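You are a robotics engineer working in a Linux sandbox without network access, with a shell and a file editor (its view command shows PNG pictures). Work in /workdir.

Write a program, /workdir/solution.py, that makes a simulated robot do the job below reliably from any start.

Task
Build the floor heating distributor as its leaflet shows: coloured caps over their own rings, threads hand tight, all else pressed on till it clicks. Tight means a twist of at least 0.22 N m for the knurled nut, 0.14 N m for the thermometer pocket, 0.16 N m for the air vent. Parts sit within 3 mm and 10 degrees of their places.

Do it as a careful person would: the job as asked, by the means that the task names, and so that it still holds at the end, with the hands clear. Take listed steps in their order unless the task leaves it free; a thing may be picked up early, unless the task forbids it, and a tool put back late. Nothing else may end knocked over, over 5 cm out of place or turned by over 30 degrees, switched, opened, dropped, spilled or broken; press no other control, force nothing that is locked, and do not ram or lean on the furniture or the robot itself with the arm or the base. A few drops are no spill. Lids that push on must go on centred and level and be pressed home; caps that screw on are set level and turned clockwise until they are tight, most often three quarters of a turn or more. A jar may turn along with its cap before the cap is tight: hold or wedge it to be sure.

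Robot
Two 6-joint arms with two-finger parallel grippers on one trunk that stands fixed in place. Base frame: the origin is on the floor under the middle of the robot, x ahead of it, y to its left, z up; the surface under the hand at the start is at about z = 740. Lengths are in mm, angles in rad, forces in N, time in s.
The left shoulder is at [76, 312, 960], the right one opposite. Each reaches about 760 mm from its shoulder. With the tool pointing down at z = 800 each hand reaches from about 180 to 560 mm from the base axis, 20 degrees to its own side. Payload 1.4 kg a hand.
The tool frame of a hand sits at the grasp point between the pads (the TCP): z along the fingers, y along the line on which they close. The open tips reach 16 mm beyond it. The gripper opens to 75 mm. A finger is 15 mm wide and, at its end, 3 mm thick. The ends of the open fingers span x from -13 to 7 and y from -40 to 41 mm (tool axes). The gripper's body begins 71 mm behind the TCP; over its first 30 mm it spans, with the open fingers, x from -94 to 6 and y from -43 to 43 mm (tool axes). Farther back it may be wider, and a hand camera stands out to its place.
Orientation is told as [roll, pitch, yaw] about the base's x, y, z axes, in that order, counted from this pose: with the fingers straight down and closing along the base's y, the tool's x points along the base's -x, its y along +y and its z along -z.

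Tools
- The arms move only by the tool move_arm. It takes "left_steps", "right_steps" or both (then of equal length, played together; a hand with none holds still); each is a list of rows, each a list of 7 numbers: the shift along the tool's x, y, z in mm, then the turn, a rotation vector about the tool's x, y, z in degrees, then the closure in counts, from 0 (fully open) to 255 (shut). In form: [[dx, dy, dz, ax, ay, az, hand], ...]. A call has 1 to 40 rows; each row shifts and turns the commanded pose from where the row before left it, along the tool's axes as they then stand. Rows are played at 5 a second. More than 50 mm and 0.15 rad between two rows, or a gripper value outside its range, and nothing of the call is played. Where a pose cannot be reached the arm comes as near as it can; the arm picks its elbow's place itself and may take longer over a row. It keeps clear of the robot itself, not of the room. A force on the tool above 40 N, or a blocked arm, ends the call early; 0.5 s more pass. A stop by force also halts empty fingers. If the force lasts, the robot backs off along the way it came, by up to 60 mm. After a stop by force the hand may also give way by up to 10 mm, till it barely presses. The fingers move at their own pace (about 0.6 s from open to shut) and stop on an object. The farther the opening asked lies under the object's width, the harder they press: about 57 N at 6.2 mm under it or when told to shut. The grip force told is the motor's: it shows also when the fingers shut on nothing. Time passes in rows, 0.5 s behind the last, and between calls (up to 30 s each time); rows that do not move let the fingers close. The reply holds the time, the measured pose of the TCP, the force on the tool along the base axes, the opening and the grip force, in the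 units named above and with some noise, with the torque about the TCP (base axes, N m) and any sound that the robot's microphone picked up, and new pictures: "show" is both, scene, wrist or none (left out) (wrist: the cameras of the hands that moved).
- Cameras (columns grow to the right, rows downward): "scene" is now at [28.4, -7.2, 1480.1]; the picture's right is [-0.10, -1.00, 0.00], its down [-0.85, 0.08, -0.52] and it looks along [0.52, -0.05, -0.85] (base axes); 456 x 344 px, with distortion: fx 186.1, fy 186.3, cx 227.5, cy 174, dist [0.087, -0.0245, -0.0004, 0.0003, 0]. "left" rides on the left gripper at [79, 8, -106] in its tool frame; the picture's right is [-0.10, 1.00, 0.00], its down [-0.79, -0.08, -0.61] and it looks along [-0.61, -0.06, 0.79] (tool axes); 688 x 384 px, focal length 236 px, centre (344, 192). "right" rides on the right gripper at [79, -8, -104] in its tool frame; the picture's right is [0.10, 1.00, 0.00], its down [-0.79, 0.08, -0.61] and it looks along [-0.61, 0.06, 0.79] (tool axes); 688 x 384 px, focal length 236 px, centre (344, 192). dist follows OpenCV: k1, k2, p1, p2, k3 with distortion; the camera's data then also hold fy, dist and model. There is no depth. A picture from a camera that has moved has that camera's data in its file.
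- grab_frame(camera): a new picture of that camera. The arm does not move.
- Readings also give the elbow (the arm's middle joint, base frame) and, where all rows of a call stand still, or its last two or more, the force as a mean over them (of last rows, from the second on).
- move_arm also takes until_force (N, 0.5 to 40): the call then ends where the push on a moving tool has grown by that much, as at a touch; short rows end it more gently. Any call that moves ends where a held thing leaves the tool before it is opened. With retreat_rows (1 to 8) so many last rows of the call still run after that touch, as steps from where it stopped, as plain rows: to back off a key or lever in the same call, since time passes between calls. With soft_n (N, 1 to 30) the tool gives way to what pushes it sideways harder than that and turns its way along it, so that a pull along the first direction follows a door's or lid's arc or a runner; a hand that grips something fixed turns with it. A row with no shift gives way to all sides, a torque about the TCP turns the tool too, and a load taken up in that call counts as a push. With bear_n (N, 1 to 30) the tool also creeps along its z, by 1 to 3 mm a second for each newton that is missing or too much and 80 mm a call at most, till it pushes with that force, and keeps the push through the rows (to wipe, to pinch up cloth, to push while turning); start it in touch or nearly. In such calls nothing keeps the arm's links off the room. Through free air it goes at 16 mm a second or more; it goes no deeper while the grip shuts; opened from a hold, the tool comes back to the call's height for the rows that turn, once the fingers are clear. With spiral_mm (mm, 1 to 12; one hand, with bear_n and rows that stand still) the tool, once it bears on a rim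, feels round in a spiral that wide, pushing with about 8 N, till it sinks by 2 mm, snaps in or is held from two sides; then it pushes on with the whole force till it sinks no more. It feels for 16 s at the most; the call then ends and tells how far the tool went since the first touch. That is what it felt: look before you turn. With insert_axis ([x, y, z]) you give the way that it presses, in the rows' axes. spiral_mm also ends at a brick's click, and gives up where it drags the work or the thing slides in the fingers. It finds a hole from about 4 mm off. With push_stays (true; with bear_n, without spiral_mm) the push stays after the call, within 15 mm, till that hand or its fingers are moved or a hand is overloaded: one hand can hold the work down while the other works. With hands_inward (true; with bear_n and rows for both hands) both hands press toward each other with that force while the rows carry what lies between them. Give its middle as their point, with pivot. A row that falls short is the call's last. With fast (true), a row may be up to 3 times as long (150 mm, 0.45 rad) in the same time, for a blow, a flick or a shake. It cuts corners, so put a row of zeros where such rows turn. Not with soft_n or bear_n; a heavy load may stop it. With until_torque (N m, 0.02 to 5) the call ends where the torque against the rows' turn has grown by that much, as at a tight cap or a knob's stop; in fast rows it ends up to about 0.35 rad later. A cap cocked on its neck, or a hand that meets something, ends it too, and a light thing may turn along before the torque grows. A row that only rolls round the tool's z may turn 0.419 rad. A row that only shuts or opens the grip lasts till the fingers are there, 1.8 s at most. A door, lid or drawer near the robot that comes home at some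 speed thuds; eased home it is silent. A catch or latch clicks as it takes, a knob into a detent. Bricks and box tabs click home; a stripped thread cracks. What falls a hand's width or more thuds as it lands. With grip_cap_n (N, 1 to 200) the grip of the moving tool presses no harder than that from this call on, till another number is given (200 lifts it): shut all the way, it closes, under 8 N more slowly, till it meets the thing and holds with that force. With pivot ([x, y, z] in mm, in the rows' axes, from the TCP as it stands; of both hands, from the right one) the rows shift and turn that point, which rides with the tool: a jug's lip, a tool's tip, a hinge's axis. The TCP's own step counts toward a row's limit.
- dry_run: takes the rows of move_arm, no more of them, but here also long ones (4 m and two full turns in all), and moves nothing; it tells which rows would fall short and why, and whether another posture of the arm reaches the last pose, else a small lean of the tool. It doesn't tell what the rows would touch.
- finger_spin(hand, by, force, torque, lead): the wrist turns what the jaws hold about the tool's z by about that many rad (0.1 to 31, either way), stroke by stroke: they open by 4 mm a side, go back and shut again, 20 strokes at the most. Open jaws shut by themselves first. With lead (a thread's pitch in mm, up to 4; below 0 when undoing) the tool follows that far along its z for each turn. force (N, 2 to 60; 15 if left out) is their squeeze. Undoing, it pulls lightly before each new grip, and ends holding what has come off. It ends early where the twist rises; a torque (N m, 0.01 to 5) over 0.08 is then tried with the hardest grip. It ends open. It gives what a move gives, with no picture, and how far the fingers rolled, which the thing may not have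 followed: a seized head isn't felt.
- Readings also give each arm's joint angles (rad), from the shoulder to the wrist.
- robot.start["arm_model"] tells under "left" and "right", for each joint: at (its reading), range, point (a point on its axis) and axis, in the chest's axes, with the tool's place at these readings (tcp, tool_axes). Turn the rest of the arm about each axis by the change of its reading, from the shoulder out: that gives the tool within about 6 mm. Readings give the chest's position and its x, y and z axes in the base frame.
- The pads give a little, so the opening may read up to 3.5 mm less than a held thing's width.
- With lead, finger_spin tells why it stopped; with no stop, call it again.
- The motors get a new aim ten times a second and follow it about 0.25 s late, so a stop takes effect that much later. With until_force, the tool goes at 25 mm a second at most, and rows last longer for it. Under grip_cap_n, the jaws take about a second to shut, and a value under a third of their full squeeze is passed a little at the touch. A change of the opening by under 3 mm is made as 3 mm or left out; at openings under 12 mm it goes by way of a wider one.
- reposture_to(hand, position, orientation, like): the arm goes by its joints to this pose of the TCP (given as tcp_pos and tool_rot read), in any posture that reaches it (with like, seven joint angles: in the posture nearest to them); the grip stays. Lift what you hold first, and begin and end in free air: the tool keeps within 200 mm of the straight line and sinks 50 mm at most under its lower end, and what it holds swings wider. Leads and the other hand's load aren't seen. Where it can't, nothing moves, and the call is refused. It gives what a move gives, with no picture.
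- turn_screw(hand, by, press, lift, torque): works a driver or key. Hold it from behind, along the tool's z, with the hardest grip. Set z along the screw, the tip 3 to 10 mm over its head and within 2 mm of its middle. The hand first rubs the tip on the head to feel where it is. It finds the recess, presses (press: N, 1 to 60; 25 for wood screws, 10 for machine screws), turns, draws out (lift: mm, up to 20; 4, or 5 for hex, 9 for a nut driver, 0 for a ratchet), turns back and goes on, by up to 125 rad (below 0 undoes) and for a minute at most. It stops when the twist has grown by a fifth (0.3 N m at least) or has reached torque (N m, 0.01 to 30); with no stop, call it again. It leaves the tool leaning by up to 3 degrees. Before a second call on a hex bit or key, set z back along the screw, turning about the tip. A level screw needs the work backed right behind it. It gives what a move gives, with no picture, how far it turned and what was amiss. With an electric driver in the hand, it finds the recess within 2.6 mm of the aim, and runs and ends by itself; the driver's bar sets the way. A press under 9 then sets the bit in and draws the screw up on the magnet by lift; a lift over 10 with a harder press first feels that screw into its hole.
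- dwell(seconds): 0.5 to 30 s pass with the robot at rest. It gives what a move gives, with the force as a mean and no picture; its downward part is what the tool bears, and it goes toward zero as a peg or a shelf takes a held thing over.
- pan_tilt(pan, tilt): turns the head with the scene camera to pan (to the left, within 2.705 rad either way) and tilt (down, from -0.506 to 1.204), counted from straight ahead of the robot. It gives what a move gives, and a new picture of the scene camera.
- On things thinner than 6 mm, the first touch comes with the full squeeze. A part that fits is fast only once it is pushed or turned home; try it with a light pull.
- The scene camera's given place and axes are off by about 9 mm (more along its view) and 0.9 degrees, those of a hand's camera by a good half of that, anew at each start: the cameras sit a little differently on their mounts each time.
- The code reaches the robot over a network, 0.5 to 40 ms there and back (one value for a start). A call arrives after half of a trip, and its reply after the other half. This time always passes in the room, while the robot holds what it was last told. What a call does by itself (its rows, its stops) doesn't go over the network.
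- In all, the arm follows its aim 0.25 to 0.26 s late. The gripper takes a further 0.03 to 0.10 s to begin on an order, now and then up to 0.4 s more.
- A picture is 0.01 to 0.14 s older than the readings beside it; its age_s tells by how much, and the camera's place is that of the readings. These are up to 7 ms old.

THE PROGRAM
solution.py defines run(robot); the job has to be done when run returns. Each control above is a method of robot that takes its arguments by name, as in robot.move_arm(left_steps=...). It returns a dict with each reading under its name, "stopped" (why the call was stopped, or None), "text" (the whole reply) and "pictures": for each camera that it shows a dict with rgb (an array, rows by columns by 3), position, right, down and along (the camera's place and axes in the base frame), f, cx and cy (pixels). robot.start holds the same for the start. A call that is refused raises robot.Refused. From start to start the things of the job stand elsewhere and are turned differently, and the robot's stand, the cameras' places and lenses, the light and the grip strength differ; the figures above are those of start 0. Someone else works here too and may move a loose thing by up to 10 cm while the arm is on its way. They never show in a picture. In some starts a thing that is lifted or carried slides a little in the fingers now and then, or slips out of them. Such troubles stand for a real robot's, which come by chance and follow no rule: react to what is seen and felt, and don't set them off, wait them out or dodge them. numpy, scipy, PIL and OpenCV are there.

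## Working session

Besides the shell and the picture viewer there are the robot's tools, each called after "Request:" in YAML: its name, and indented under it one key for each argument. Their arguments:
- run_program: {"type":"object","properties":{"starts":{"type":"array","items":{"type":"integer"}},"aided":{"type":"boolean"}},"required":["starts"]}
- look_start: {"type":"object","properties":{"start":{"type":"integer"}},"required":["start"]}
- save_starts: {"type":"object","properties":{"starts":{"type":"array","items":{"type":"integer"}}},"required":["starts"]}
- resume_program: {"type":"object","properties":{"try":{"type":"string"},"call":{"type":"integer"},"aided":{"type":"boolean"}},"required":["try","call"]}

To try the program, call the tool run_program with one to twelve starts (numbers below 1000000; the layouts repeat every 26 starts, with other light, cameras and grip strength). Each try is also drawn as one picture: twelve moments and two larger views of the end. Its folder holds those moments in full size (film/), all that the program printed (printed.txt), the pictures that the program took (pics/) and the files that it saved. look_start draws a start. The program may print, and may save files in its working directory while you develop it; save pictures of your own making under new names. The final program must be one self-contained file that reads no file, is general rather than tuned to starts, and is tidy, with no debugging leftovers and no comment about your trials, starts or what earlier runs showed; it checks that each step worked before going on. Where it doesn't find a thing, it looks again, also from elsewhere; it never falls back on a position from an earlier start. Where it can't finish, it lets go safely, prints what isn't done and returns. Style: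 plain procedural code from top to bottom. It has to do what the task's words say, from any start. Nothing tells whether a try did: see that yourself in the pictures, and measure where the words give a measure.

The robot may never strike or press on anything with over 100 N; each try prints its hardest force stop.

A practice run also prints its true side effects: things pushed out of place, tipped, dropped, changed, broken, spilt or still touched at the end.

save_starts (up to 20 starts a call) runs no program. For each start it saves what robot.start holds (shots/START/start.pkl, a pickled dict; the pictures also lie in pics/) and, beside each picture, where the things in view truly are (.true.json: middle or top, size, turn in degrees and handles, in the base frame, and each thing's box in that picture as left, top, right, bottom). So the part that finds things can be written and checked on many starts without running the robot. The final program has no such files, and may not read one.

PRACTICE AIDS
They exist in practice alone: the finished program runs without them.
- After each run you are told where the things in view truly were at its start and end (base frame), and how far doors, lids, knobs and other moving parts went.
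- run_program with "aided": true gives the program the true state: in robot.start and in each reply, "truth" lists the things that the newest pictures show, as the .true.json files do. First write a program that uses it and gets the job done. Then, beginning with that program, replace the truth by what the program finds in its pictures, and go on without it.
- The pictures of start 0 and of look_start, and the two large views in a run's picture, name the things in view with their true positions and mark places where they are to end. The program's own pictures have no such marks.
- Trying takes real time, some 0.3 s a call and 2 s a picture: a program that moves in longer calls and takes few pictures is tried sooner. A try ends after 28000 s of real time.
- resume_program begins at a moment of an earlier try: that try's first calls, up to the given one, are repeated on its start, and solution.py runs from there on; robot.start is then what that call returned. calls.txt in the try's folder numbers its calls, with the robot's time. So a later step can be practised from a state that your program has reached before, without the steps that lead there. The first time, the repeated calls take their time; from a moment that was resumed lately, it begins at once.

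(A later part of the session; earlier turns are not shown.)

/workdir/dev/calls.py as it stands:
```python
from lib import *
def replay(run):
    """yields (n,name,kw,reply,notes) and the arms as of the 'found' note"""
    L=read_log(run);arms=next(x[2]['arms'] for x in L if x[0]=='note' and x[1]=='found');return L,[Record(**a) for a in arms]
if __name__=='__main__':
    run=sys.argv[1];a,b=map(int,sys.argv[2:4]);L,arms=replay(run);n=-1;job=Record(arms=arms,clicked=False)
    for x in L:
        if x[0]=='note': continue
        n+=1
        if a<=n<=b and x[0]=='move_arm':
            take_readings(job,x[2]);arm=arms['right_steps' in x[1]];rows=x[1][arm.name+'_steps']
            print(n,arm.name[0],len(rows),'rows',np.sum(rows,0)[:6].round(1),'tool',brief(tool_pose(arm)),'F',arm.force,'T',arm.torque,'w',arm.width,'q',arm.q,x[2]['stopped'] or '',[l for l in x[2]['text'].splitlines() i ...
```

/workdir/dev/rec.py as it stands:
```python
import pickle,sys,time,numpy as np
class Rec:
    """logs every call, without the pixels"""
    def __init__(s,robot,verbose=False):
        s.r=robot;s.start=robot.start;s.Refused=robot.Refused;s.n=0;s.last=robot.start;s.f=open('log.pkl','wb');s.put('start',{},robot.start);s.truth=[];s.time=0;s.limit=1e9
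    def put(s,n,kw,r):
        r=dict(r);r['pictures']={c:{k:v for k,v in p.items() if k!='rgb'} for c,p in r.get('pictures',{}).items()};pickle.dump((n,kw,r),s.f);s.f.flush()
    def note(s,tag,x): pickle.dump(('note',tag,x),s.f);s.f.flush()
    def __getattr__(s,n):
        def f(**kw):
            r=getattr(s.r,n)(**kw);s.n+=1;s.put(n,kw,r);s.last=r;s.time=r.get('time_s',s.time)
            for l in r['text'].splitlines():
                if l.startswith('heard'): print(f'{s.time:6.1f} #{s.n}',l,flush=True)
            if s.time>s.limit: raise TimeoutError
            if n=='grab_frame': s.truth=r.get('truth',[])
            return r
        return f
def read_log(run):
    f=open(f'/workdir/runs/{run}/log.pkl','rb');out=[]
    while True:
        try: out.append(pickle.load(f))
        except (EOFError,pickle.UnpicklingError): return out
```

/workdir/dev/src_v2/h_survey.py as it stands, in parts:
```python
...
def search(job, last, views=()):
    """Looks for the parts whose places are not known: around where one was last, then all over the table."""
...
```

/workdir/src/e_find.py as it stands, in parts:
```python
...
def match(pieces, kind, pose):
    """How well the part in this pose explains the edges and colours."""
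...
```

```bash
cd /workdir/dev; python3 - <<'EOF'
from calls import *
np.set_printoptions(precision=4)
for s in (0,1,2,3,7,18,19):
    L,arms=replay(f'018_start{s}')
    for a in arms: print(s,a.name[0],a.errors[6:12])
EOF
sed -n '/put_in kind=handle/,$p' ../runs/018_start18/out.txt | cut -c1-170;  sed -n '/put_in kind=dial/,/done/p' ../runs/018_start3/out.txt | cut -c1-170
```

```text
0 l [ 0.      0.0001  0.0009  0.0051  0.0218 -0.0009]
0 r [ 0.      0.0007  0.0014  0.003   0.0183 -0.0002]
1 l [ 0.      0.0003  0.0006  0.0045  0.0143 -0.0005]
1 r [ 0.      0.0001  0.0008  0.0049  0.0177 -0.0002]
2 l [ 0.      0.0004  0.0014  0.0044  0.0211 -0.0012]
2 r [ 0.      0.0007  0.0004  0.0052  0.0184 -0.    ]
3 l [ 0.      0.0002 -0.0004  0.0055  0.0169 -0.0007]
3 r [ 0.      0.0004  0.0012  0.004   0.0134 -0.0007]
7 l [ 0.      0.0003  0.0002  0.0056  0.0249 -0.0007]
7 r [ 0.      0.0004  0.001   0.0043  0.0205 -0.0012]
18 l [ 0.      0.0007  0.001   0.0053  0.0157 -0.0018]
18 r [ 0.      0.0006 -0.      0.0039  0.0164 -0.0003]
19 l [ 0.      0.0004  0.0003  0.005   0.0163 -0.0008]
19 r [0.     0.0006 0.0017 0.0032 0.0006 0.0009]
 397.7 #202 put_in kind=handle arm=left tool=[-10.  218.2  78.2]t119h3
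 404.5 #204 see_hold kind=handle mark=0.80 loose=0.80 slid=False pose=[ -1.1 217.6  80.2]t1h-176 d=[ 0.1   0.01 -0.27] a=0.8 TRUE-EST=[-1.7 -0.6  0.8] t2 y92.0
 407.5 #207 aimed along=-1 across=0 mouth=[  0.  218.   69.2] foot=[ -0.86 217.77  71.09]
 409.2 #208 feel height=63.20 foot=[ 1.41 -1.06 66.51] force=[-0.8 -0.8  0.6]
 410.6 #209 feel height=58.40 foot=[ 1.56 -1.55 62.23] force=[1.3 0.7 1.2]
 416.2 #211 wriggle was=[  1.56 216.45  62.23] foot=[  0.6  217.38  61.83]
 418.0 #212 push force=5 read=[10.4  0.4 -0.7] moved=[-0.85 -1.29 -1.76] lag=[-0.06  0.39  0.35  6.27  0.22 -0.11] stop=None clicked=False
 419.7 #213 push force=10 read=[13.8  0.4  2.1] moved=[-5.04 -2.9  -6.45] lag=[-0.37  0.86  0.38 11.97 -0.14 -0.  ] stop=None clicked=False
 421.4 #214 push force=15 read=[14.  -0.1  8.4] moved=[ -6.59  -1.82 -10.08] lag=[-0.19  1.08  0.95 17.6   0.03  0.11] stop=None clicked=False
 422.7 #215 push force=19 read=[ 9.6  0.3 10.5] moved=[ -6.62  -2.69 -10.57] lag=[-0.29  1.31  0.99 17.82 -0.09 -0.04] stop=None clicked=False
 424.1 #216 push force=23 read=[11.2 -0.3 13.3] moved=[ -6.93  -1.52 -11.03] lag=[-0.13  1.57  0.91 17.73 -0.04  0.02] stop=None clicked=False
 425.4 #217 push force=27 read=[ 0.8 -0.9 20.5] moved=[ -6.7   -2.2  -12.29] lag=[-0.17  1.64  1.12 17.38 -0.01  0.  ] stop=None clicked=False
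 426.7 #218 push force=31 read=[ 4.5 -0.1 20.1] moved=[ -6.97  -2.2  -12.6 ] lag=[-0.19  1.89  0.87 17.71 -0.14 -0.01] stop=None clicked=False
 428.1 #219 push force=35 read=[-1.7 -0.3 20.7] moved=[ -7.38  -2.17 -16.38] lag=[-0.2   1.65  1.15 17.26 -0.25 -0.  ] stop=None clicked=False
 431.9 #221 push force=-4 read=[-6.2 -0.8 -0.3] moved=[ 1.99 -1.39  3.21] lag=[-0.2  -0.3  -0.42 -4.16 -0.11  0.01] stop=None clicked=False
 435.9 #225 check_seat kind=handle mark=0.85 off=[ 0.11 -0.14  1.56  0.01  0.05  0.01] TRUE-EST=[-1.  -1.   1.6] t0 y90.0
 435.9 #225 done kind=handle
END 440.2 real 1530 cpu 46
 344.3 #166 put_in kind=dial arm=left tool=[ -6.9 157.6  79.5]t120h-25
 350.9 #168 see_hold kind=dial mark=0.41 loose=0.45 slid=False pose=[ -0.3 156.2  80. ]t1h60 d=[ 0.67 -0.19  0.9 ] a=1.0 TRUE-EST=[ -1.9 -48.5   1. ] t1 y51.0
 350.9 #168 axis_of kind=pocket mark=0.54 pose=[ -0.  155.   27.8]t0h-87 TRUE-EST=[  0.  -50.    0.2] t0 y36.0
 353.9 #171 aimed along=-1 across=0 mouth=[ -0.02 155.    69.4 ] foot=[ -1.27 155.63  70.95]
 355.4 #172 feel height=63.40 foot=[ 1.85 -0.95 66.38] force=[-2.7  1.9 -0.6]
 356.9 #173 feel height=57.40 foot=[ 1.86 -1.12 60.87] force=[ 0.4 -0.4  0.2]
 358.4 #174 feel height=51.40 foot=[ 2.13 -1.01 57.01] force=[-5.2  2.6  5. ]
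 363.8 #176 wriggle was=[  2.13 153.99  57.01] foot=[  3.58 154.25  48.36]
 365.6 #177 push force=5 read=[ 2.8 -0.5  7.4] moved=[ 1.8  -0.36 -0.66] lag=[-0.02  0.36  0.63  6.91 -0.15  0.12] stop=None clicked=False
 367.3 #178 push force=10 read=[ 5.  -0.9 12.1] moved=[-0.35  0.52 -4.66] lag=[-0.01  0.99  0.91 12.65 -0.04  0.15] stop=None clicked=False
 369.0 #179 push force=15 read=[ 6.7 -2.  14.2] moved=[ -2.79   2.   -10.45] lag=[ 0.05  1.41  1.37 18.12  0.1   0.19] stop=None clicked=False
 370.3 #180 push force=19 read=[ 3.6 -1.1 19.7] moved=[ -2.98   2.3  -12.95] lag=[ 0.02  1.67  1.36 19.11  0.05  0.11] stop=None clicked=False
 371.6 #181 push force=23 read=[ 1.5 -0.9 21.7] moved=[ -3.79   1.7  -14.54] lag=[-0.07  2.09  1.14 19.48  0.12  0.05] stop=None clicked=False
 373.0 #182 push force=27 read=[ 0.1  0.5 21.7] moved=[ -4.44   2.88 -19.95] lag=[-0.05  1.96  1.57 19.12  0.05 -0.02] stop=None clicked=False
 374.3 #183 push force=31 read=[ 3.3 -1.7 21.9] moved=[ -4.96   3.1  -23.82] lag=[-0.05  2.18  1.09 20.06  0.21 -0.07] stop=None clicked=False
 375.6 #184 push force=35 read=[ 3.7 -2.  22.3] moved=[ -4.72   3.6  -28.44] lag=[-0.03  1.87  2.01 19.51  0.25 -0.09] stop=None clicked=False
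 378.3 #185 heard: snap
 381.4 #188 check_seat kind=dial mark=0.49 off=[ 0.94 -0.49  1.7   0.   -0.01 -0.12] TRUE-EST=[  0.  -50.    1.6] t1 y52.0
 381.4 #188 done kind=dial
```

```bash
cd /workdir; for s in 0 12; do sed -n '/stroke arm/,/done kind=vent/p' runs/018_start$s/out.txt | cut -c1-150; done; grep -h "tight" runs/018_start{1,2,3,4,5,7,9,14,18,19}/out.txt | cut -c1-120; grep -h "stroke arm" runs/018_*/out.txt | cut -c1-120
```

```text
 159.5 #93 stroke arm=right start=60.00 end=-35.00 tool=[  -8.9 -155.    84.1]t108h0 gain=0.40
 162.1 #95 check_seat kind=vent mark=0.66 off=[-0.38  0.01  4.39 -0.    0.02  0.18] TRUE-EST=[0.  0.  4.7] t0 y172.0
 167.8 #99 close_on miss=[ 0.04  0.21 -0.62  0.    0.    0.  ]
 172.3 #101 turned total=47.46 twist=0.04 stop=False width=30.90 pad=[  -0.27 -154.51   80.51] force=[-4.2 -0.9  2.4]
 182.2 #103 turned total=142.56 twist=0.08 stop=False width=30.90 pad=[   0.96 -155.52   82.19] force=[-5.  -1.6  5. ]
 190.8 #105 turned total=237.51 twist=0.08 stop=False width=30.80 pad=[   1.14 -155.21   81.44] force=[-4.7 -1.9  3.6]
 199.9 #107 turned total=331.83 twist=0.06 stop=False width=30.90 pad=[   1.55 -154.87   81.64] force=[-2.8 -1.5  3.1]
 209.3 #109 turned total=426.59 twist=0.10 stop=False width=30.90 pad=[   1.25 -155.47   82.28] force=[-3.9 -1.6  4.1]
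 217.9 #111 turned total=521.65 twist=0.07 stop=False width=30.90 pad=[   1.54 -154.59   80.31] force=[-7.4 -1.8  4. ]
 226.9 #113 turned total=615.91 twist=0.09 stop=False width=30.90 pad=[   1.26 -155.03   82.29] force=[-3.3 -0.7  4.6]
 235.6 #115 turned total=710.46 twist=0.09 stop=False width=30.80 pad=[   1.45 -154.53   82.05] force=[-3.  -1.8  2.9]
 245.0 #117 turned total=805.11 twist=0.04 stop=False width=30.90 pad=[   1.36 -153.94   81.65] force=[-2.2 -1.6  3. ]
 253.7 #119 turned total=899.79 twist=0.04 stop=False width=31.10 pad=[   1.03 -154.59   80.4 ] force=[-1.5 -2.3  3.1]
 261.8 #121 turned total=933.93 twist=-0.08 stop=True width=30.90 pad=[   2.26 -152.68   83.35] force=[-3.2  0.2  0.3]
 269.8 #128 tight twists=[ 0.06 -0.    0.06  0.06  0.03 -0.01  0.05] turned=9.58
 278.5 #131 turned total=973.45 twist=-0.02 stop=True width=30.90 pad=[  -0.39 -154.38   83.06] force=[-1.6  0.3 -0.3]
 286.4 #138 tight twists=[0.09 0.12 0.07 0.07 0.1  0.08 0.09] turned=9.64
 296.4 #141 turned total=1031.00 twist=-0.08 stop=True width=30.90 pad=[   0.33 -155.02   80.79] force=[-1.8  0.2  2.3]
 304.4 #148 tight twists=[0.11 0.15 0.1  0.11 0.18 0.21 0.17] turned=8.97
 314.2 #151 turned total=1088.17 twist=-0.16 stop=True width=30.80 pad=[  -0.32 -154.01   81.98] force=[ 0.7 -0.9  2.2]
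 316.5 #153 tight twists=[0.22 0.76] turned=0.80
 320.3 #157 check_seat kind=vent mark=0.64 off=[-0.9  -0.15  0.19 -0.    0.   -0.05] TRUE-EST=[-1.   0.  -0.3] t0 y172.0
 320.3 #157 done kind=vent
 241.6 #110 stroke arm=right start=80.00 end=-35.00 tool=[  -8.6 -155.    85. ]t114h0 gain=0.55
 243.9 #112 check_seat kind=vent mark=0.53 off=[-0.27  0.1   4.33  0.    0.01  0.89] TRUE-EST=[-1.   0.   4.7] t0 y-159.0
 249.6 #116 close_on miss=[ 1.31 -0.04  0.48 -0.   -0.    0.  ]
 254.8 #118 turned total=56.49 twist=0.05 stop=False width=31.10 pad=[  -1.11 -154.23   79.7 ] force=[ 0.8 -1.4 -0.2]
 263.8 #120 turned total=170.57 twist=0.06 stop=False width=31.10 pad=[  -0.95 -154.67   80.73] force=[-2.7 -2.4  3.6]
 273.8 #122 turned total=284.27 twist=0.08 stop=False width=31.00 pad=[  -1.02 -154.19   81.09] force=[ 0.6 -1.5  2.5]
 284.5 #124 turned total=397.85 twist=0.14 stop=False width=30.90 pad=[  -1.79 -154.03   80.96] force=[-3.1 -1.8  3.5]
 296.0 #126 turned total=511.54 twist=0.02 stop=False width=30.80 pad=[  -1.87 -154.9    82.86] force=[-0.7 -1.5  2. ]
 307.0 #128 turned total=625.69 twist=0.01 stop=False width=30.80 pad=[  -2.06 -155.22   83.22] force=[-0.9 -0.4  1.8]
 318.2 #130 turned total=739.19 twist=-0.04 stop=False width=30.80 pad=[  -1.93 -155.09   83.91] force=[ 0.2 -1.6 -0.6]
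 328.9 #132 turned total=852.77 twist=0.03 stop=False width=30.90 pad=[  -2.27 -155.67   83.74] force=[ 0.1 -0.8  1.3]
 342.7 #134 turned total=965.92 twist=0.07 stop=False width=31.00 pad=[  -3.08 -154.35   83.7 ] force=[ 2.2 -0.4  2.5]
 354.8 #136 turned total=1078.51 twist=0.11 stop=True width=30.80 pad=[  -3.35 -153.33   82.37] force=[-0.1  1.   1.2]
 355.9 #137 tight twists=[0.65] turned=0.88
 359.2 #141 check_seat kind=vent mark=0.38 off=[ 0.4  -0.4   0.45 -0.02 -0.02 -0.27] TRUE-EST=[-1.   0.  -0.3] t0 y-159.0
 359.2 #141 done kind=vent
 311.2 #156 tight twists=[0.1  0.44] turned=0.80
 241.3 #98 tight twists=[0.29 0.56] turned=0.36
 299.0 #136 tight twists=[0.45] turned=0.37
 333.6 #178 tight twists=[0.24 0.32 0.4 ] turned=2.41
 354.1 #168 tight twists=[0.39] turned=0.64
 227.5 #97 tight twists=[0.27 0.76] turned=0.96
 347.3 #167 tight twists=[0.22 0.55] turned=0.75
 292.2 #133 tight twists=[0.11 0.24 0.55] turned=1.83
 234.4 #97 tight twists=[0.23 0.88] turned=1.55
 291.8 #136 tight twists=[0.04 0.09 0.07 0.09 0.08 0.09 0.08] turned=8.61
 306.4 #142 tight twists=[0.35] turned=0.01
 159.5 #93 stroke arm=right start=60.00 end=-35.00 tool=[  -8.9 -155.    84.1]t108h0 gain=0.40
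 193.2 #122 stroke arm=left start=35.00 end=-60.00 tool=[-8.9 93.  73.3]t108h0 gain=0.05
 241.6 #110 stroke arm=right start=80.00 end=-35.00 tool=[  -8.6 -155.    85. ]t114h0 gain=0.55
 148.5 #86 stroke arm=left start=20.00 end=-40.00 tool=[ -7.9 155.   75. ]t144h0 gain=0.00
 121.0 #68 stroke arm=right start=85.00 end=-30.00 tool=[  -8.9 -155.    84.1]t108h0 gain=0.59
 149.3 #87 stroke arm=left start=10.00 end=-50.00 tool=[-10.  155.   72.7]t129h0 gain=-0.12
 123.4 #70 stroke arm=left start=55.00 end=-65.00 tool=[ -7.9 155.   75. ]t144h0 gain=0.73
 145.5 #87 stroke arm=left start=10.00 end=-45.00 tool=[-10.9 155.   71. ]t120h0 gain=-0.97
 221.4 #145 stroke arm=left start=40.00 end=-60.00 tool=[-8.3 93.  75.1]t120h0 gain=0.13
 234.6 #135 stroke arm=left start=30.00 end=-60.00 tool=[-8.9 93.  73.3]t108h0 gain=-0.11
 111.7 #67 stroke arm=right start=70.00 end=-40.00 tool=[  -8.6 -155.    85. ]t114h0 gain=0.56
 219.5 #132 stroke arm=left start=30.00 end=-60.00 tool=[-8.9 93.  73.3]t108h0 gain=-0.01
```

```bash
cd /workdir/dev; cat > p10.py <<'EOF'
from lib import *
for run in sorted(os.path.basename(os.path.dirname(f)) for f in glob.glob(f'/workdir/runs/{sys.argv[1]}_*/out.txt')):
    line='';kind=None;te=''
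    txt=open(f'/workdir/runs/{run}/out.txt').read().splitlines()
    for l in txt:
        m=re.match(r'\s*[\d.]+ #(\d+) (\w+) (.*)',l)
        if not m: continue
        tag,rest=m[2],m[3];vec=lambda key:np.array(re.search(key+r'=\[([^\]]*)\]',rest)[1].split(),float)
        if tag=='put_in':
            if line: print(line)
            line=f"{run[9:]:>2} {re.search('kind=(...)',rest)[1]} {rest.split('arm=')[1][0]} {rest.split(']')[-1]:9}"
        if tag=='see_hold': te=vec('TRUE-EST') if 'TRUE' in rest else np.full(3,np.nan)
        if tag=='aimed': mouth=vec('mouth');line+=f" | e{te[0]:.1f},{te[1]:.1f} a{(vec('foot')-mouth)[0]:.1f},{(vec('foot')-mouth)[1]:.1f}";k=0
        if tag=='feel' and (k:=k+1)<=2: f=vec('foot');line+=f" >{f[0]:.1f},{f[1]:.1f},{f[2]-mouth[2]:.1f}"
    print(line)
EOF
python3 p10.py 018 | sort -k2,2 -s | cut -c1-330
```

```text
14 dia l t150h-14  | e-2.3,-0.2 a0.6,-0.1 >-1.2,1.3,-1.7 | e-2.4,0.2 a0.7,-0.0 >-1.4,0.0,-1.8 | e-1.9,-0.1 a1.9,-0.6 >-2.0,0.8,-1.9 | e-2.5,-0.5 a-1.5,0.6 >-4.6,1.5,-2.6 | e-11.0,1.8 a-1.5,2.2 >-2.1,2.1,-6.6 >-1.6,2.2,-11.5
19 dia l t131h-27  | e0.0,0.1 a-1.2,0.6 >-0.2,0.2,-5.4 >0.5,0.5,-10.3
 2 dia l t156h-9   | e-1.1,-0.1 a-1.5,0.3 >-0.5,0.2,-1.2 | e-0.8,-0.4 a-2.1,0.5 >-1.0,0.3,-1.5 | e-1.2,0.4 a0.2,-0.0 >0.6,-0.1,-5.6 >0.7,-0.2,-11.5
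 3 dia l t120h-25  | e-1.9,-48.5 a-1.2,0.6 >1.9,-0.9,-3.0 >1.9,-1.1,-8.5
12 han l t149h1   
12 han l t150h1    | e-0.4,-0.4 a-1.8,0.4 >0.3,-0.3,-4.6 >0.8,-0.1,-8.9
14 han l t128h2    | enan,nan a-0.0,0.0 >-0.1,-0.1,-1.5 | enan,nan a-1.2,0.2 >-0.2,0.4,-2.3 | enan,nan a1.1,0.3 >4.6,-0.5,-0.7 | enan,nan a-3.1,0.0 >-1.4,-1.2,-3.6 >-0.8,-0.6,-8.1
18 han l t119h3    | e-1.7,-0.6 a-0.9,-0.2 >1.4,-1.1,-2.7 >1.6,-1.6,-7.0
19 han l t121h1    | enan,nan a-1.1,-0.5 >3.0,-1.9,-0.3 | enan,nan a-1.6,0.5 >0.8,-0.6,-1.7 | enan,nan a0.3,0.3 >1.4,0.5,-2.3 | enan,nan a-3.0,0.5 >0.4,-1.1,-1.3 | enan,nan a-1.1,1.6 >1.2,0.5,-2.2 | enan,nan a-1.1,-1.4 >0.8,-0.4,-2.9 >0.8,-0.3,-8.4
 2 han l t120h1    | e-1.8,0.6 a-1.1,0.4 >0.8,-0.2,-4.6 >1.0,-0.1,-8.3
 3 han l t124h-1   | enan,nan a-1.4,0.6 >0.5,-0.3,-4.8 >1.1,-0.5,-7.7
 7 han l t120h-0   | e-1.0,-0.4 a-1.7,-0.6 >0.1,-1.0,-3.9 >0.7,-1.0,-8.0
 1 ins l t138h-20  | e-0.4,0.5 a-0.5,0.5 >-0.3,0.6,-6.1 >0.1,0.6,-12.5
 1 ins l t131h-26  | e-0.7,-0.1 a-0.5,0.2 >-1.0,-1.0,-4.9 >-0.3,0.2,-11.2
 4 ins l t144h-10  | e0.2,-49.8 a-0.8,0.5 >-0.7,-0.2,-5.3 >-0.6,-0.2,-12.4
 4 ins l t137h-16  | e1.8,14.0 a-0.8,0.8 >0.5,0.6,-4.7 >-0.1,0.1,-10.2
 5 ins l t125h-20  | e0.5,-0.1 a-1.1,0.2 >-0.1,-0.5,-3.1 >-0.6,-0.4,-9.7
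 5 ins l t119h-25  | e0.9,-0.6 a-1.4,0.7 >-1.1,0.2,-3.6 >1.9,-1.1,-8.0
 9 ins l t132h-25  | e0.7,-0.5 a-1.9,1.1 >-0.9,0.0,-4.9 >-0.5,-0.0,-10.7
 9 ins l t129h-30  | e-0.5,0.4 a-1.8,0.5 >-0.1,0.6,-4.3 >-0.6,0.1,-10.4
 1 nut l t128h-20  | e-1.4,0.4 a-1.2,0.6 >0.5,0.1,-5.3 >0.6,-0.8,-11.7
 4 nut l t138h-10  | e-0.1,-49.5 a-1.1,0.3 >0.5,0.2,-4.7 >1.5,-0.8,-9.1 | e-0.1,-50.4 a-1.6,0.4 >3.5,-0.1,-1.2 | e-0.5,-49.6 a0.6,-0.3 >4.3,-0.4,-1.1 | e-0.2,-50.5 a-3.6,0.3 >-1.0,0.2,-4.5 >-0.7,-0.3,-10.0
 5 nut l t128h-19  | e-0.8,0.6 a-1.4,0.8 >-0.5,0.0,-4.4 >-0.2,-0.2,-10.2
 9 nut r t126h30   | e0.8,-0.6 a-1.0,-0.8 >-1.2,-0.4,-7.1 >-0.8,0.3,-12.1
14 poc l t143h-16  | e-0.5,-0.3 a-1.2,-0.2 >-0.3,0.3,-5.8 >-0.0,1.2,-8.4
19 poc l t130h-24  | e-1.0,0.7 a-1.5,-0.2 >0.0,0.5,-5.2 >0.4,0.1,-11.0
 2 poc l t131h-9   | e0.2,0.5 a-1.5,0.3 >-0.4,0.7,-4.7 >-0.1,0.9,-11.5
 3 poc l t125h-24  | e0.2,-50.0 a-1.5,0.5 >-0.8,0.2,-5.7 >-0.6,0.6,-11.7
 1 red l t138h-20  | e-0.7,0.2 a-0.9,0.3 >3.5,-1.4,-1.4 | e-1.0,-0.0 a-1.4,0.9 >-1.2,0.2,-6.1 >-1.3,-0.2,-12.9
 4 red l t144h-10  | e-1.1,-49.9 a-0.9,-0.1 >-0.4,-0.4,-4.4 >-0.4,-0.6,-10.9
 5 red l t129h-20  | e-2.4,0.9 a-1.2,-0.0 >0.5,-0.1,-4.3 >0.9,-0.3,-10.1
 9 red l t139h-24  | e-0.6,0.1 a-1.0,0.7 >-0.6,1.1,-5.7 >-0.6,1.3,-12.5
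 0 tip r t117h6    | e3.1,1.2 a-1.4,0.0 >1.6,1.5,0.1 | e3.2,0.2 a-1.1,0.5 >0.8,0.6,-0.6 | e2.7,0.8 a0.6,0.8 >4.0,1.0,-0.7 | e3.6,1.1 a-2.6,-0.5 >0.1,-0.4,-0.8 | e3.2,0.6 a-1.5,1.3 >1.4,1.2,-0.9 | e3.5,0.9 a-1.0,-1.2 >1.3,-0.7,-1.0 | e3.0,1.2 a1.4,0.7 >5.2,1.3,-2.0 | e3.1,0.7 a-4.2,0.0 >-2.7,0.5,-0.8 | e3.1,0.4 a-0.5,1.2 >4.1,1.7
12 tip r t120h20  
12 tip r t116h20   | e-2.2,-0.4 a-1.8,-0.4 >1.7,0.3,-0.8 | e-2.8,0.1 a-1.7,-0.5 >2.1,0.4,-0.7 | e-2.7,-0.3 a0.7,0.1 >2.5,0.3,-0.8 | e-2.3,-0.4 a-3.0,-0.6 >0.8,-0.5,-0.8 | e-2.8,-0.5 a-1.6,1.1 >0.5,1.5,-1.1 | e-2.6,-0.1 a-0.6,-1.5 >0.4,-1.0,-0.8 | e-2.5,-0.3 a3.1,0.6 >5.4,1.9,-1.0 | e-2.4,-0.2 a-3.4,-0.9 >-1.2,-1.1,-1.3 | e-2.7,-
12 tip r t119h20   | e-1.6,-0.2 a-1.4,-0.7 >0.2,-0.9,-4.7 >0.7,-1.2,-9.3
18 tip r t150h25   | e-1.3,-0.7 a-1.6,-0.7 >-1.4,-0.3,-1.6 | e-1.7,-1.0 a-0.9,0.0 >-1.1,-0.3,-2.0 | e-1.2,-1.5 a0.2,1.1 >0.6,-0.3,-7.3 >0.6,-0.9,-10.6
 7 tip r t150h10   | e0.0,-0.1 a-1.7,-0.0 >-1.5,0.3,-1.3 | e0.3,0.1 a-1.3,0.4 >0.0,0.9,-6.1 >0.7,0.2,-9.0
 0 ven r t119h5    | e0.5,0.2 a-1.7,-0.6 >-0.7,0.7,-5.7 >-0.6,0.5,-6.2
12 ven r t119h20   | e-1.5,-0.1 a-2.4,-1.0 >1.5,-0.0,-3.1 >1.3,-0.2,-4.4
18 ven r t129h25   | e-0.0,0.2 a-2.0,-0.9 >-0.4,0.0,-5.7 >-0.7,0.5,-6.2
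 7 ven r t144h10   | e1.6,0.8 a-1.6,-0.3 >-1.7,-0.7,-5.4 >-1.8,-0.9,-5.9
```

```bash
cd /workdir; ls -d runs/01[0-5]_*; for d in runs/01[0-5]_*; do ls $d | tr '\n' ' '; echo; done; cat dev/fake.py
```

```text
runs/010_start1
runs/011_start1
runs/012_start1
runs/013_start1
runs/014_start11
runs/015_start11
calls.txt film film.png log.pkl out.txt pics printed.txt solution.py 
calls.txt film film.png log.pkl out.txt pics printed.txt solution.py 
calls.txt film film.png log.pkl out.txt pics printed.txt solution.py 
calls.txt film film.png log.pkl out.txt pics printed.txt solution.py 
calls.txt film film.png log.pkl out.txt pics printed.txt solution.py 
calls.txt film film.png log.pkl out.txt pics printed.txt solution.py 
"""a rough stand-in for the robot, to catch mistakes of logic"""
from lib import *
from t26 import setup
import lib
def col(g,a,b): return np.array([g*np.exp(a),g,g*np.exp(-b)])
COL={'board':col(140,-.1,.03),'table':col(160,.17,.25),'wood':col(150,.2,.28),'brass':col(135,.22,.75),'steel':col(175,0,0),'red':col(45,1.4,.2),'orange':col(95,.8,.85),'yellow':col(170,.18,1.4),'green':col(130,-.75,.75),'blue':col(75,-.7,-.95),'black':col(45,0,0),'bore':col(3,0,0)}
TAB=solid(block('table',-450,330,-900,900,-40,TABLE))
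def render(things,cam,size,f,rng):
    w,h=size;depth=np.full((h,w),1e9,np.float32);im=np.full((h,w,3),90,np.float32)
    u,v=np.meshgrid((np.arange(w)+.5-w/2)/f,(np.arange(h)+.5-h/2)/f);u=u.astype(np.float32);v=v.astype(np.float32);light=cam[:3,:3].T@unit([-.4,.3,1])
    for shape,pose in things:
        T=inverse(cam)@pose
        for (stuff,lo,hi),pl in zip(shape.pieces,shape.planes):
            c=carry(T,np.vstack([lo,hi]))
            if c[:,2].max()<5: continue
            if c[:,2].min()<5: x0,y0,x1,y1=0,0,w,h
            else:
                uv=c[:,:2]/c[:,2:]*f+(w/2,h/2);x0,y0=np.clip(uv.min(0)-1,0,(w,h)).astype(int);x1,y1=np.clip(uv.max(0)+2,0,(w,h)).astype(int)
            if x1<=x0 or y1<=y0: continue
            n=(pl[:,:3]@T[:3,:3].T).astype(np.float32);d=(pl[:,3]+n@T[:3,3]).astype(np.float32);U,V=u[y0:y1,x0:x1],v[y0:y1,x0:x1]
            near=np.zeros(U.shape,np.float32);far=np.full(U.shape,1e9,np.float32);sh=np.zeros(U.shape,np.float32)
            for nk,dk in zip(n,d):
                rate=nk[0]*U+nk[1]*V+nk[2]+1e-9;t=dk/rate;m=(rate<0)&(t>near);near[m]=t[m];sh[m]=.68+.32*float(nk@light);far=np.where(rate>0,np.minimum(far,t),far)
            m=(near<far)&(near>5)&(near<depth[y0:y1,x0:x1]);depth[y0:y1,x0:x1][m]=near[m];im[y0:y1,x0:x1][m]=sh[m][:,None]*COL[stuff]
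    return np.clip(cv2.GaussianBlur(im,(0,0),.7)+rng.normal(0,1,(h,w,1)),0,255).astype(np.uint8)
class Fake:
    class Refused(Exception): pass
    def __init__(s,n,slip=0,shove=0,seed=0):
        j,off=setup(n);s.rng=np.random.default_rng(n+100*seed);s.arms=j.arms;s.parts=j.parts;s.layout=n;s.t=0;s.off=np.r_[off,749];s.seats=leaflet();s.slip,s.shove=slip,shove;s.heard=[];s.cpu=time.process_time();s.n=0
        for p in s.parts: p.turn=0;p.fast=False;p.need=s.rng.uniform(8,26);p.shoved=False;p.peak=0
        for a in s.arms: a.q=posture(a,250,450,990,0,0);a.cmd=chain(a.side,a.q)[0];a.free=a.q;a.qt=a.q;a.width=75.;a.part=None;a.F=np.zeros(3);a.tz=0;a.g=0
        s.start=s.reply(None);cam=frame(np.array([28,-7,1480])-s.off,np.array([[0,-1,0],[-.853,0,-.522],[.522,0,-.853]]).T)
        s.start['pictures']={'scene':dict(rgb=render(s.things(),cam,(456,344),186,s.rng),position=cam[:3,3]+s.off+s.rng.normal(0,4,3),right=cam[:3,0],down=cam[:3,1],along=cam[:3,2],f=186,cx=228,cy=172)}
    def things(s): return [(TAB,np.eye(4)),(FIXTURE,np.eye(4))]+[(p.kind.shape,p.pose) for p in s.parts]
    def reply(s,stop,extra=''):
        s.t+=time.process_time()-s.cpu;r=dict(stopped=stop,text='\n'.join([extra]+['heard: '+h for h in s.heard]),time_s=round(s.t,1),pictures={});s.heard=[]
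        for a in s.arms:
            T=chain(a.side,a.q)[0];R=T[:3,:3]@DOWN
            r.update({a.name+'_tcp_pos':T[:3,3].round(1),a.name+'_tool_rot':np.round([np.arctan2(R[2,1],R[2,2]),-np.arcsin(R[2,0]),np.arctan2(R[1,0],R[0,0])],3),a.name+'_gripper_width':a.width-1.2*(a.part is not None),a.name+'_contact_force':a.F+s.rng.normal(0,1.5,3),a.name+'_ft_torque':np.array([0,0,a.tz+s.rng.normal(.04,.03)])})
        s.cpu=time.process_time();return r
    def grab_frame(s,camera):
        s.t+=time.process_time()-s.cpu+.1;a=s.arms[camera=='right'];T=true_pose(a,a.qt)
        rgb=render(s.things()+[(solid(gripper(a.width)),T)],T@camera_mount(a),(688,384),236,s.rng);s.cpu=time.process_time();s.last_pic=rgb
        return dict(text='',pictures={camera:dict(rgb=rgb,f=236,cx=344,cy=192)},truth=[dict(name={'vent':'air vent','tip':'vent cap'}.get(p.kind.name,p.kind.name),centre=middle(p.kind,p.pose)+s.off,tilt=round(angle(p.pose[:3,2],EZ)/DEG),yaw=0) for p in s.parts])
    def lay(s,p,spread=0):
        tilt=angle(p.pose[:3,2],EZ)/DEG;t=min(p.kind.rests,key=lambda r:abs(r-tilt)) if not spread else s.rng.choice(p.kind.rests);c=middle(p.kind,p.pose)
        if spread:
            from_=free_spots(p.kind,height_map(s,(p,)));c=from_[length(from_[:,:2]-c[:2]-s.rng.normal(0,spread,2)).argmin()]
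        ax=p.pose[:3,2] if 0<t<180 else p.pose[:3,0]*(1 if t==0 else -1);Q=resting(p.kind,c,np.arctan2(ax[1],ax[0]),t*DEG)
        if not spread and (abs(t-tilt)>4 or abs(middle(p.kind,Q)[2]-c[2])>3): print('FAKE: set down badly',p.kind.name,tilt,middle(p.kind,Q)[2]-c[2])
        p.pose=Q
    def row(s,a,g):
        q,bend=joints_for(a.side,a.cmd);bad=bend<0 or (q<JOINT_LOW).any() or (q>JOINT_HIGH).any();q=np.clip(q,JOINT_LOW,JOINT_HIGH)
        f=np.array([.08,.1,.2,.35,.35,.35])*DEG;a.free=np.clip(a.free,q-f,q+f);a.q=a.qt=a.free;a.F=np.zeros(3);a.tz=0;T=true_pose(a,a.qt);p=a.part
        if p:
            if not p.seat and s.rng.random()<s.slip and middle(p.kind,p.pose)[2]>45:
                if s.rng.random()<.5: print('FAKE: slide');a.hold=shifted(turned(a.hold,(0,0,9),s.rng.normal(0,.1)*EY),-s.rng.uniform(2,5)*T[2,:3]*(1,0,1))
                else: print('FAKE: drop');s.lay(p,40);a.part=None;a.width=0;s.heard.append('thud');return 'the held thing left the tool'
            P=T@a.hold;foot_=P[:3,3];J=levers(a,a.q,foot_);C=1000*J.T@(GIVE[:,None]*J);F=np.zeros(3)
            seat=p.seat or next((t for t in s.seats if t.kind is p.kind and length((foot_-t.pose[:3,3])[:2])<14 and t.part is None and P[2,2]>.9),None)
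            if seat and foot_[2]<seat.mouth or p.fast:
                stop=seat.pose[2,3]+seat.loose*(1-min(p.turn/1080,1))*(not p.fast);F=np.array([0,0,(seat.mouth-foot_[2])/C[2,2]])
                if not p.seat and length((foot_+.6*C@F-seat.pose[:3,3])[:2])<1.2 and seat.mouth-foot_[2]<8: p.seat=seat;seat.part=p
                if p.seat:
                    d=np.r_[seat.pose[:2,3],stop]-foot_;F=np.linalg.solve(C,d)
                    if F[2]<0 and not(p.fast or p.turn>30): F=np.r_[np.linalg.solve(C[:2,:2],d[:2]),0]
                    if seat.clicks and F[2]>p.need and not p.fast: p.fast=True;s.heard.append('snap')
                    if seat.twist:
                        now=np.arctan2(-T[0,1],T[1,1])/DEG
                        if a.spin is not None: p.turn=max(p.turn+a.spin-now,0)
                        a.spin=now;a.tz=.02+min(max(p.turn-1080,0)*.037,.45);p.peak=max(p.peak,a.tz)
            else:
                if p.seat: p.seat.part=None;p.seat=None
                c=carry(P,p.kind.corners);F[2]=max((ground(c)-c[:,2]).max(),0)/C[2,2]
            a.F=F;a.q=a.free+(J@F)/np.array([300,300,300,10,10,10]);a.qt=a.free+GIVE*(J@F);T=true_pose(a,a.qt);p.pose=T@a.hold
        w=75*(1-g/255)
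        if g!=a.g: s.t+=.3
        a.g=g
        if p and w>a.width:
            a.part=None
            if p.seat:
                x=p.pose[:3,0];p.pose=raised(p.seat.pose,p.seat.loose*(1-min(p.turn/1080,1))*(not p.fast))@frame(turn=np.arctan2(x[1],x[0])*EZ);p.turn=min(p.turn,1080)
            else: s.lay(p)
        elif not p and w<a.width:
            for o in s.parts:
                if length(middle(o.kind,o.pose)-T[:3,3])<60:
                    pts=np.array([(x,y,z) for x in(-6,0,5) for z in(2,8,14) for y in np.arange(-a.width/2,a.width/2,.2)]);loc=carry(inverse(o.pose)@T,pts);ins=np.any([(loc@pl[:,:3].T-pl[:,3]).max(1)<0 for pl in o.kind.shape.planes],0)
                    if ins.any() and np.ptp(pts[ins,1])>max(w,a.span if a.part else 0): a.part=o;a.span=np.ptp(pts[ins,1]);a.hold=shifted(inverse(T)@o.pose,-(pts[ins,1].max()+pts[ins,1].min())/2*EY);a.spin=None
            if a.part: a.width=a.span
        if not a.part: a.width=w
        pts=carry(T,HAND[:,:3]+(HAND[:,3:4]+HAND[:,4:5])*a.width*EY)
        if pts[:,2].min()<130:
            for shape,pose in s.things():
                if not(a.part and pose is a.part.pose) and (shape in(FIXTURE,TAB) if False else True) and (shape is FIXTURE or shape is TAB or length(pose[:3,3]-T[:3,3])<220):
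                    loc=carry(inverse(pose),pts[pts[:,2]<130])
                    if any(((loc@shape.planes[k][:,:3].T-shape.planes[k][:,3]).max(1)<-1).any() for k in np.flatnonzero((length(loc[:,None]-shape.balls[:,:3])<shape.balls[:,3]).any(0))): print('FAKE: hand touches',shape.pieces[0][0],T[:3,3].round(),'call',s.n)
        for o in s.parts:
            if not o.shoved and not o.seat and not a.part and length(middle(o.kind,o.pose)-T[:3,3])<120:
                o.shoved=True
                if s.rng.random()<s.shove: print('FAKE: shove',o.kind.name);keep=o.pose;s.lay(o,50)
        return 'reach' if bad else None
    def move_arm(s,left_steps=None,right_steps=None,until_torque=None):
        s.t+=time.process_time()-s.cpu;s.n+=1;a=s.arms[left_steps is None];rows=left_steps or right_steps;assert 0<len(rows)<=40;stop=None;extra=''
        for r in rows:
            if length(np.array(r[:3]))>50 or length(np.array(r[3:6]))*DEG>.15: raise s.Refused(f'row too long {r}')
        for r in rows:
            a.cmd=a.cmd@nudge(np.r_[r[:3],np.array(r[3:6])*DEG]);s.t+=.2;why=s.row(a,r[6])
            if why=='reach': extra='out of reach'
            elif why: stop=why;break
            if until_torque and a.tz>until_torque: stop='the torque grew by the amount asked';a.part.turn=1080;break
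        if stop: a.cmd=chain(a.side,a.q)[0];a.tz=0
        s.t+=.5;s.cpu=time.process_time();return s.reply(stop,extra)
if __name__=='__main__':
    import os;n=int(sys.argv[1]);F=Fake(n,*map(float,sys.argv[2:4]));os.makedirs(f'/tmp/fake{n}',exist_ok=True);os.chdir(f'/tmp/fake{n}')
    if len(sys.argv)>4: exec(open(sys.argv[4]).read(),vars(lib))
    lib.run(F);print([(t.kind.name,t.part and (t.part.fast or round(t.part.peak,2))) for t in F.seats],flush=True)
```

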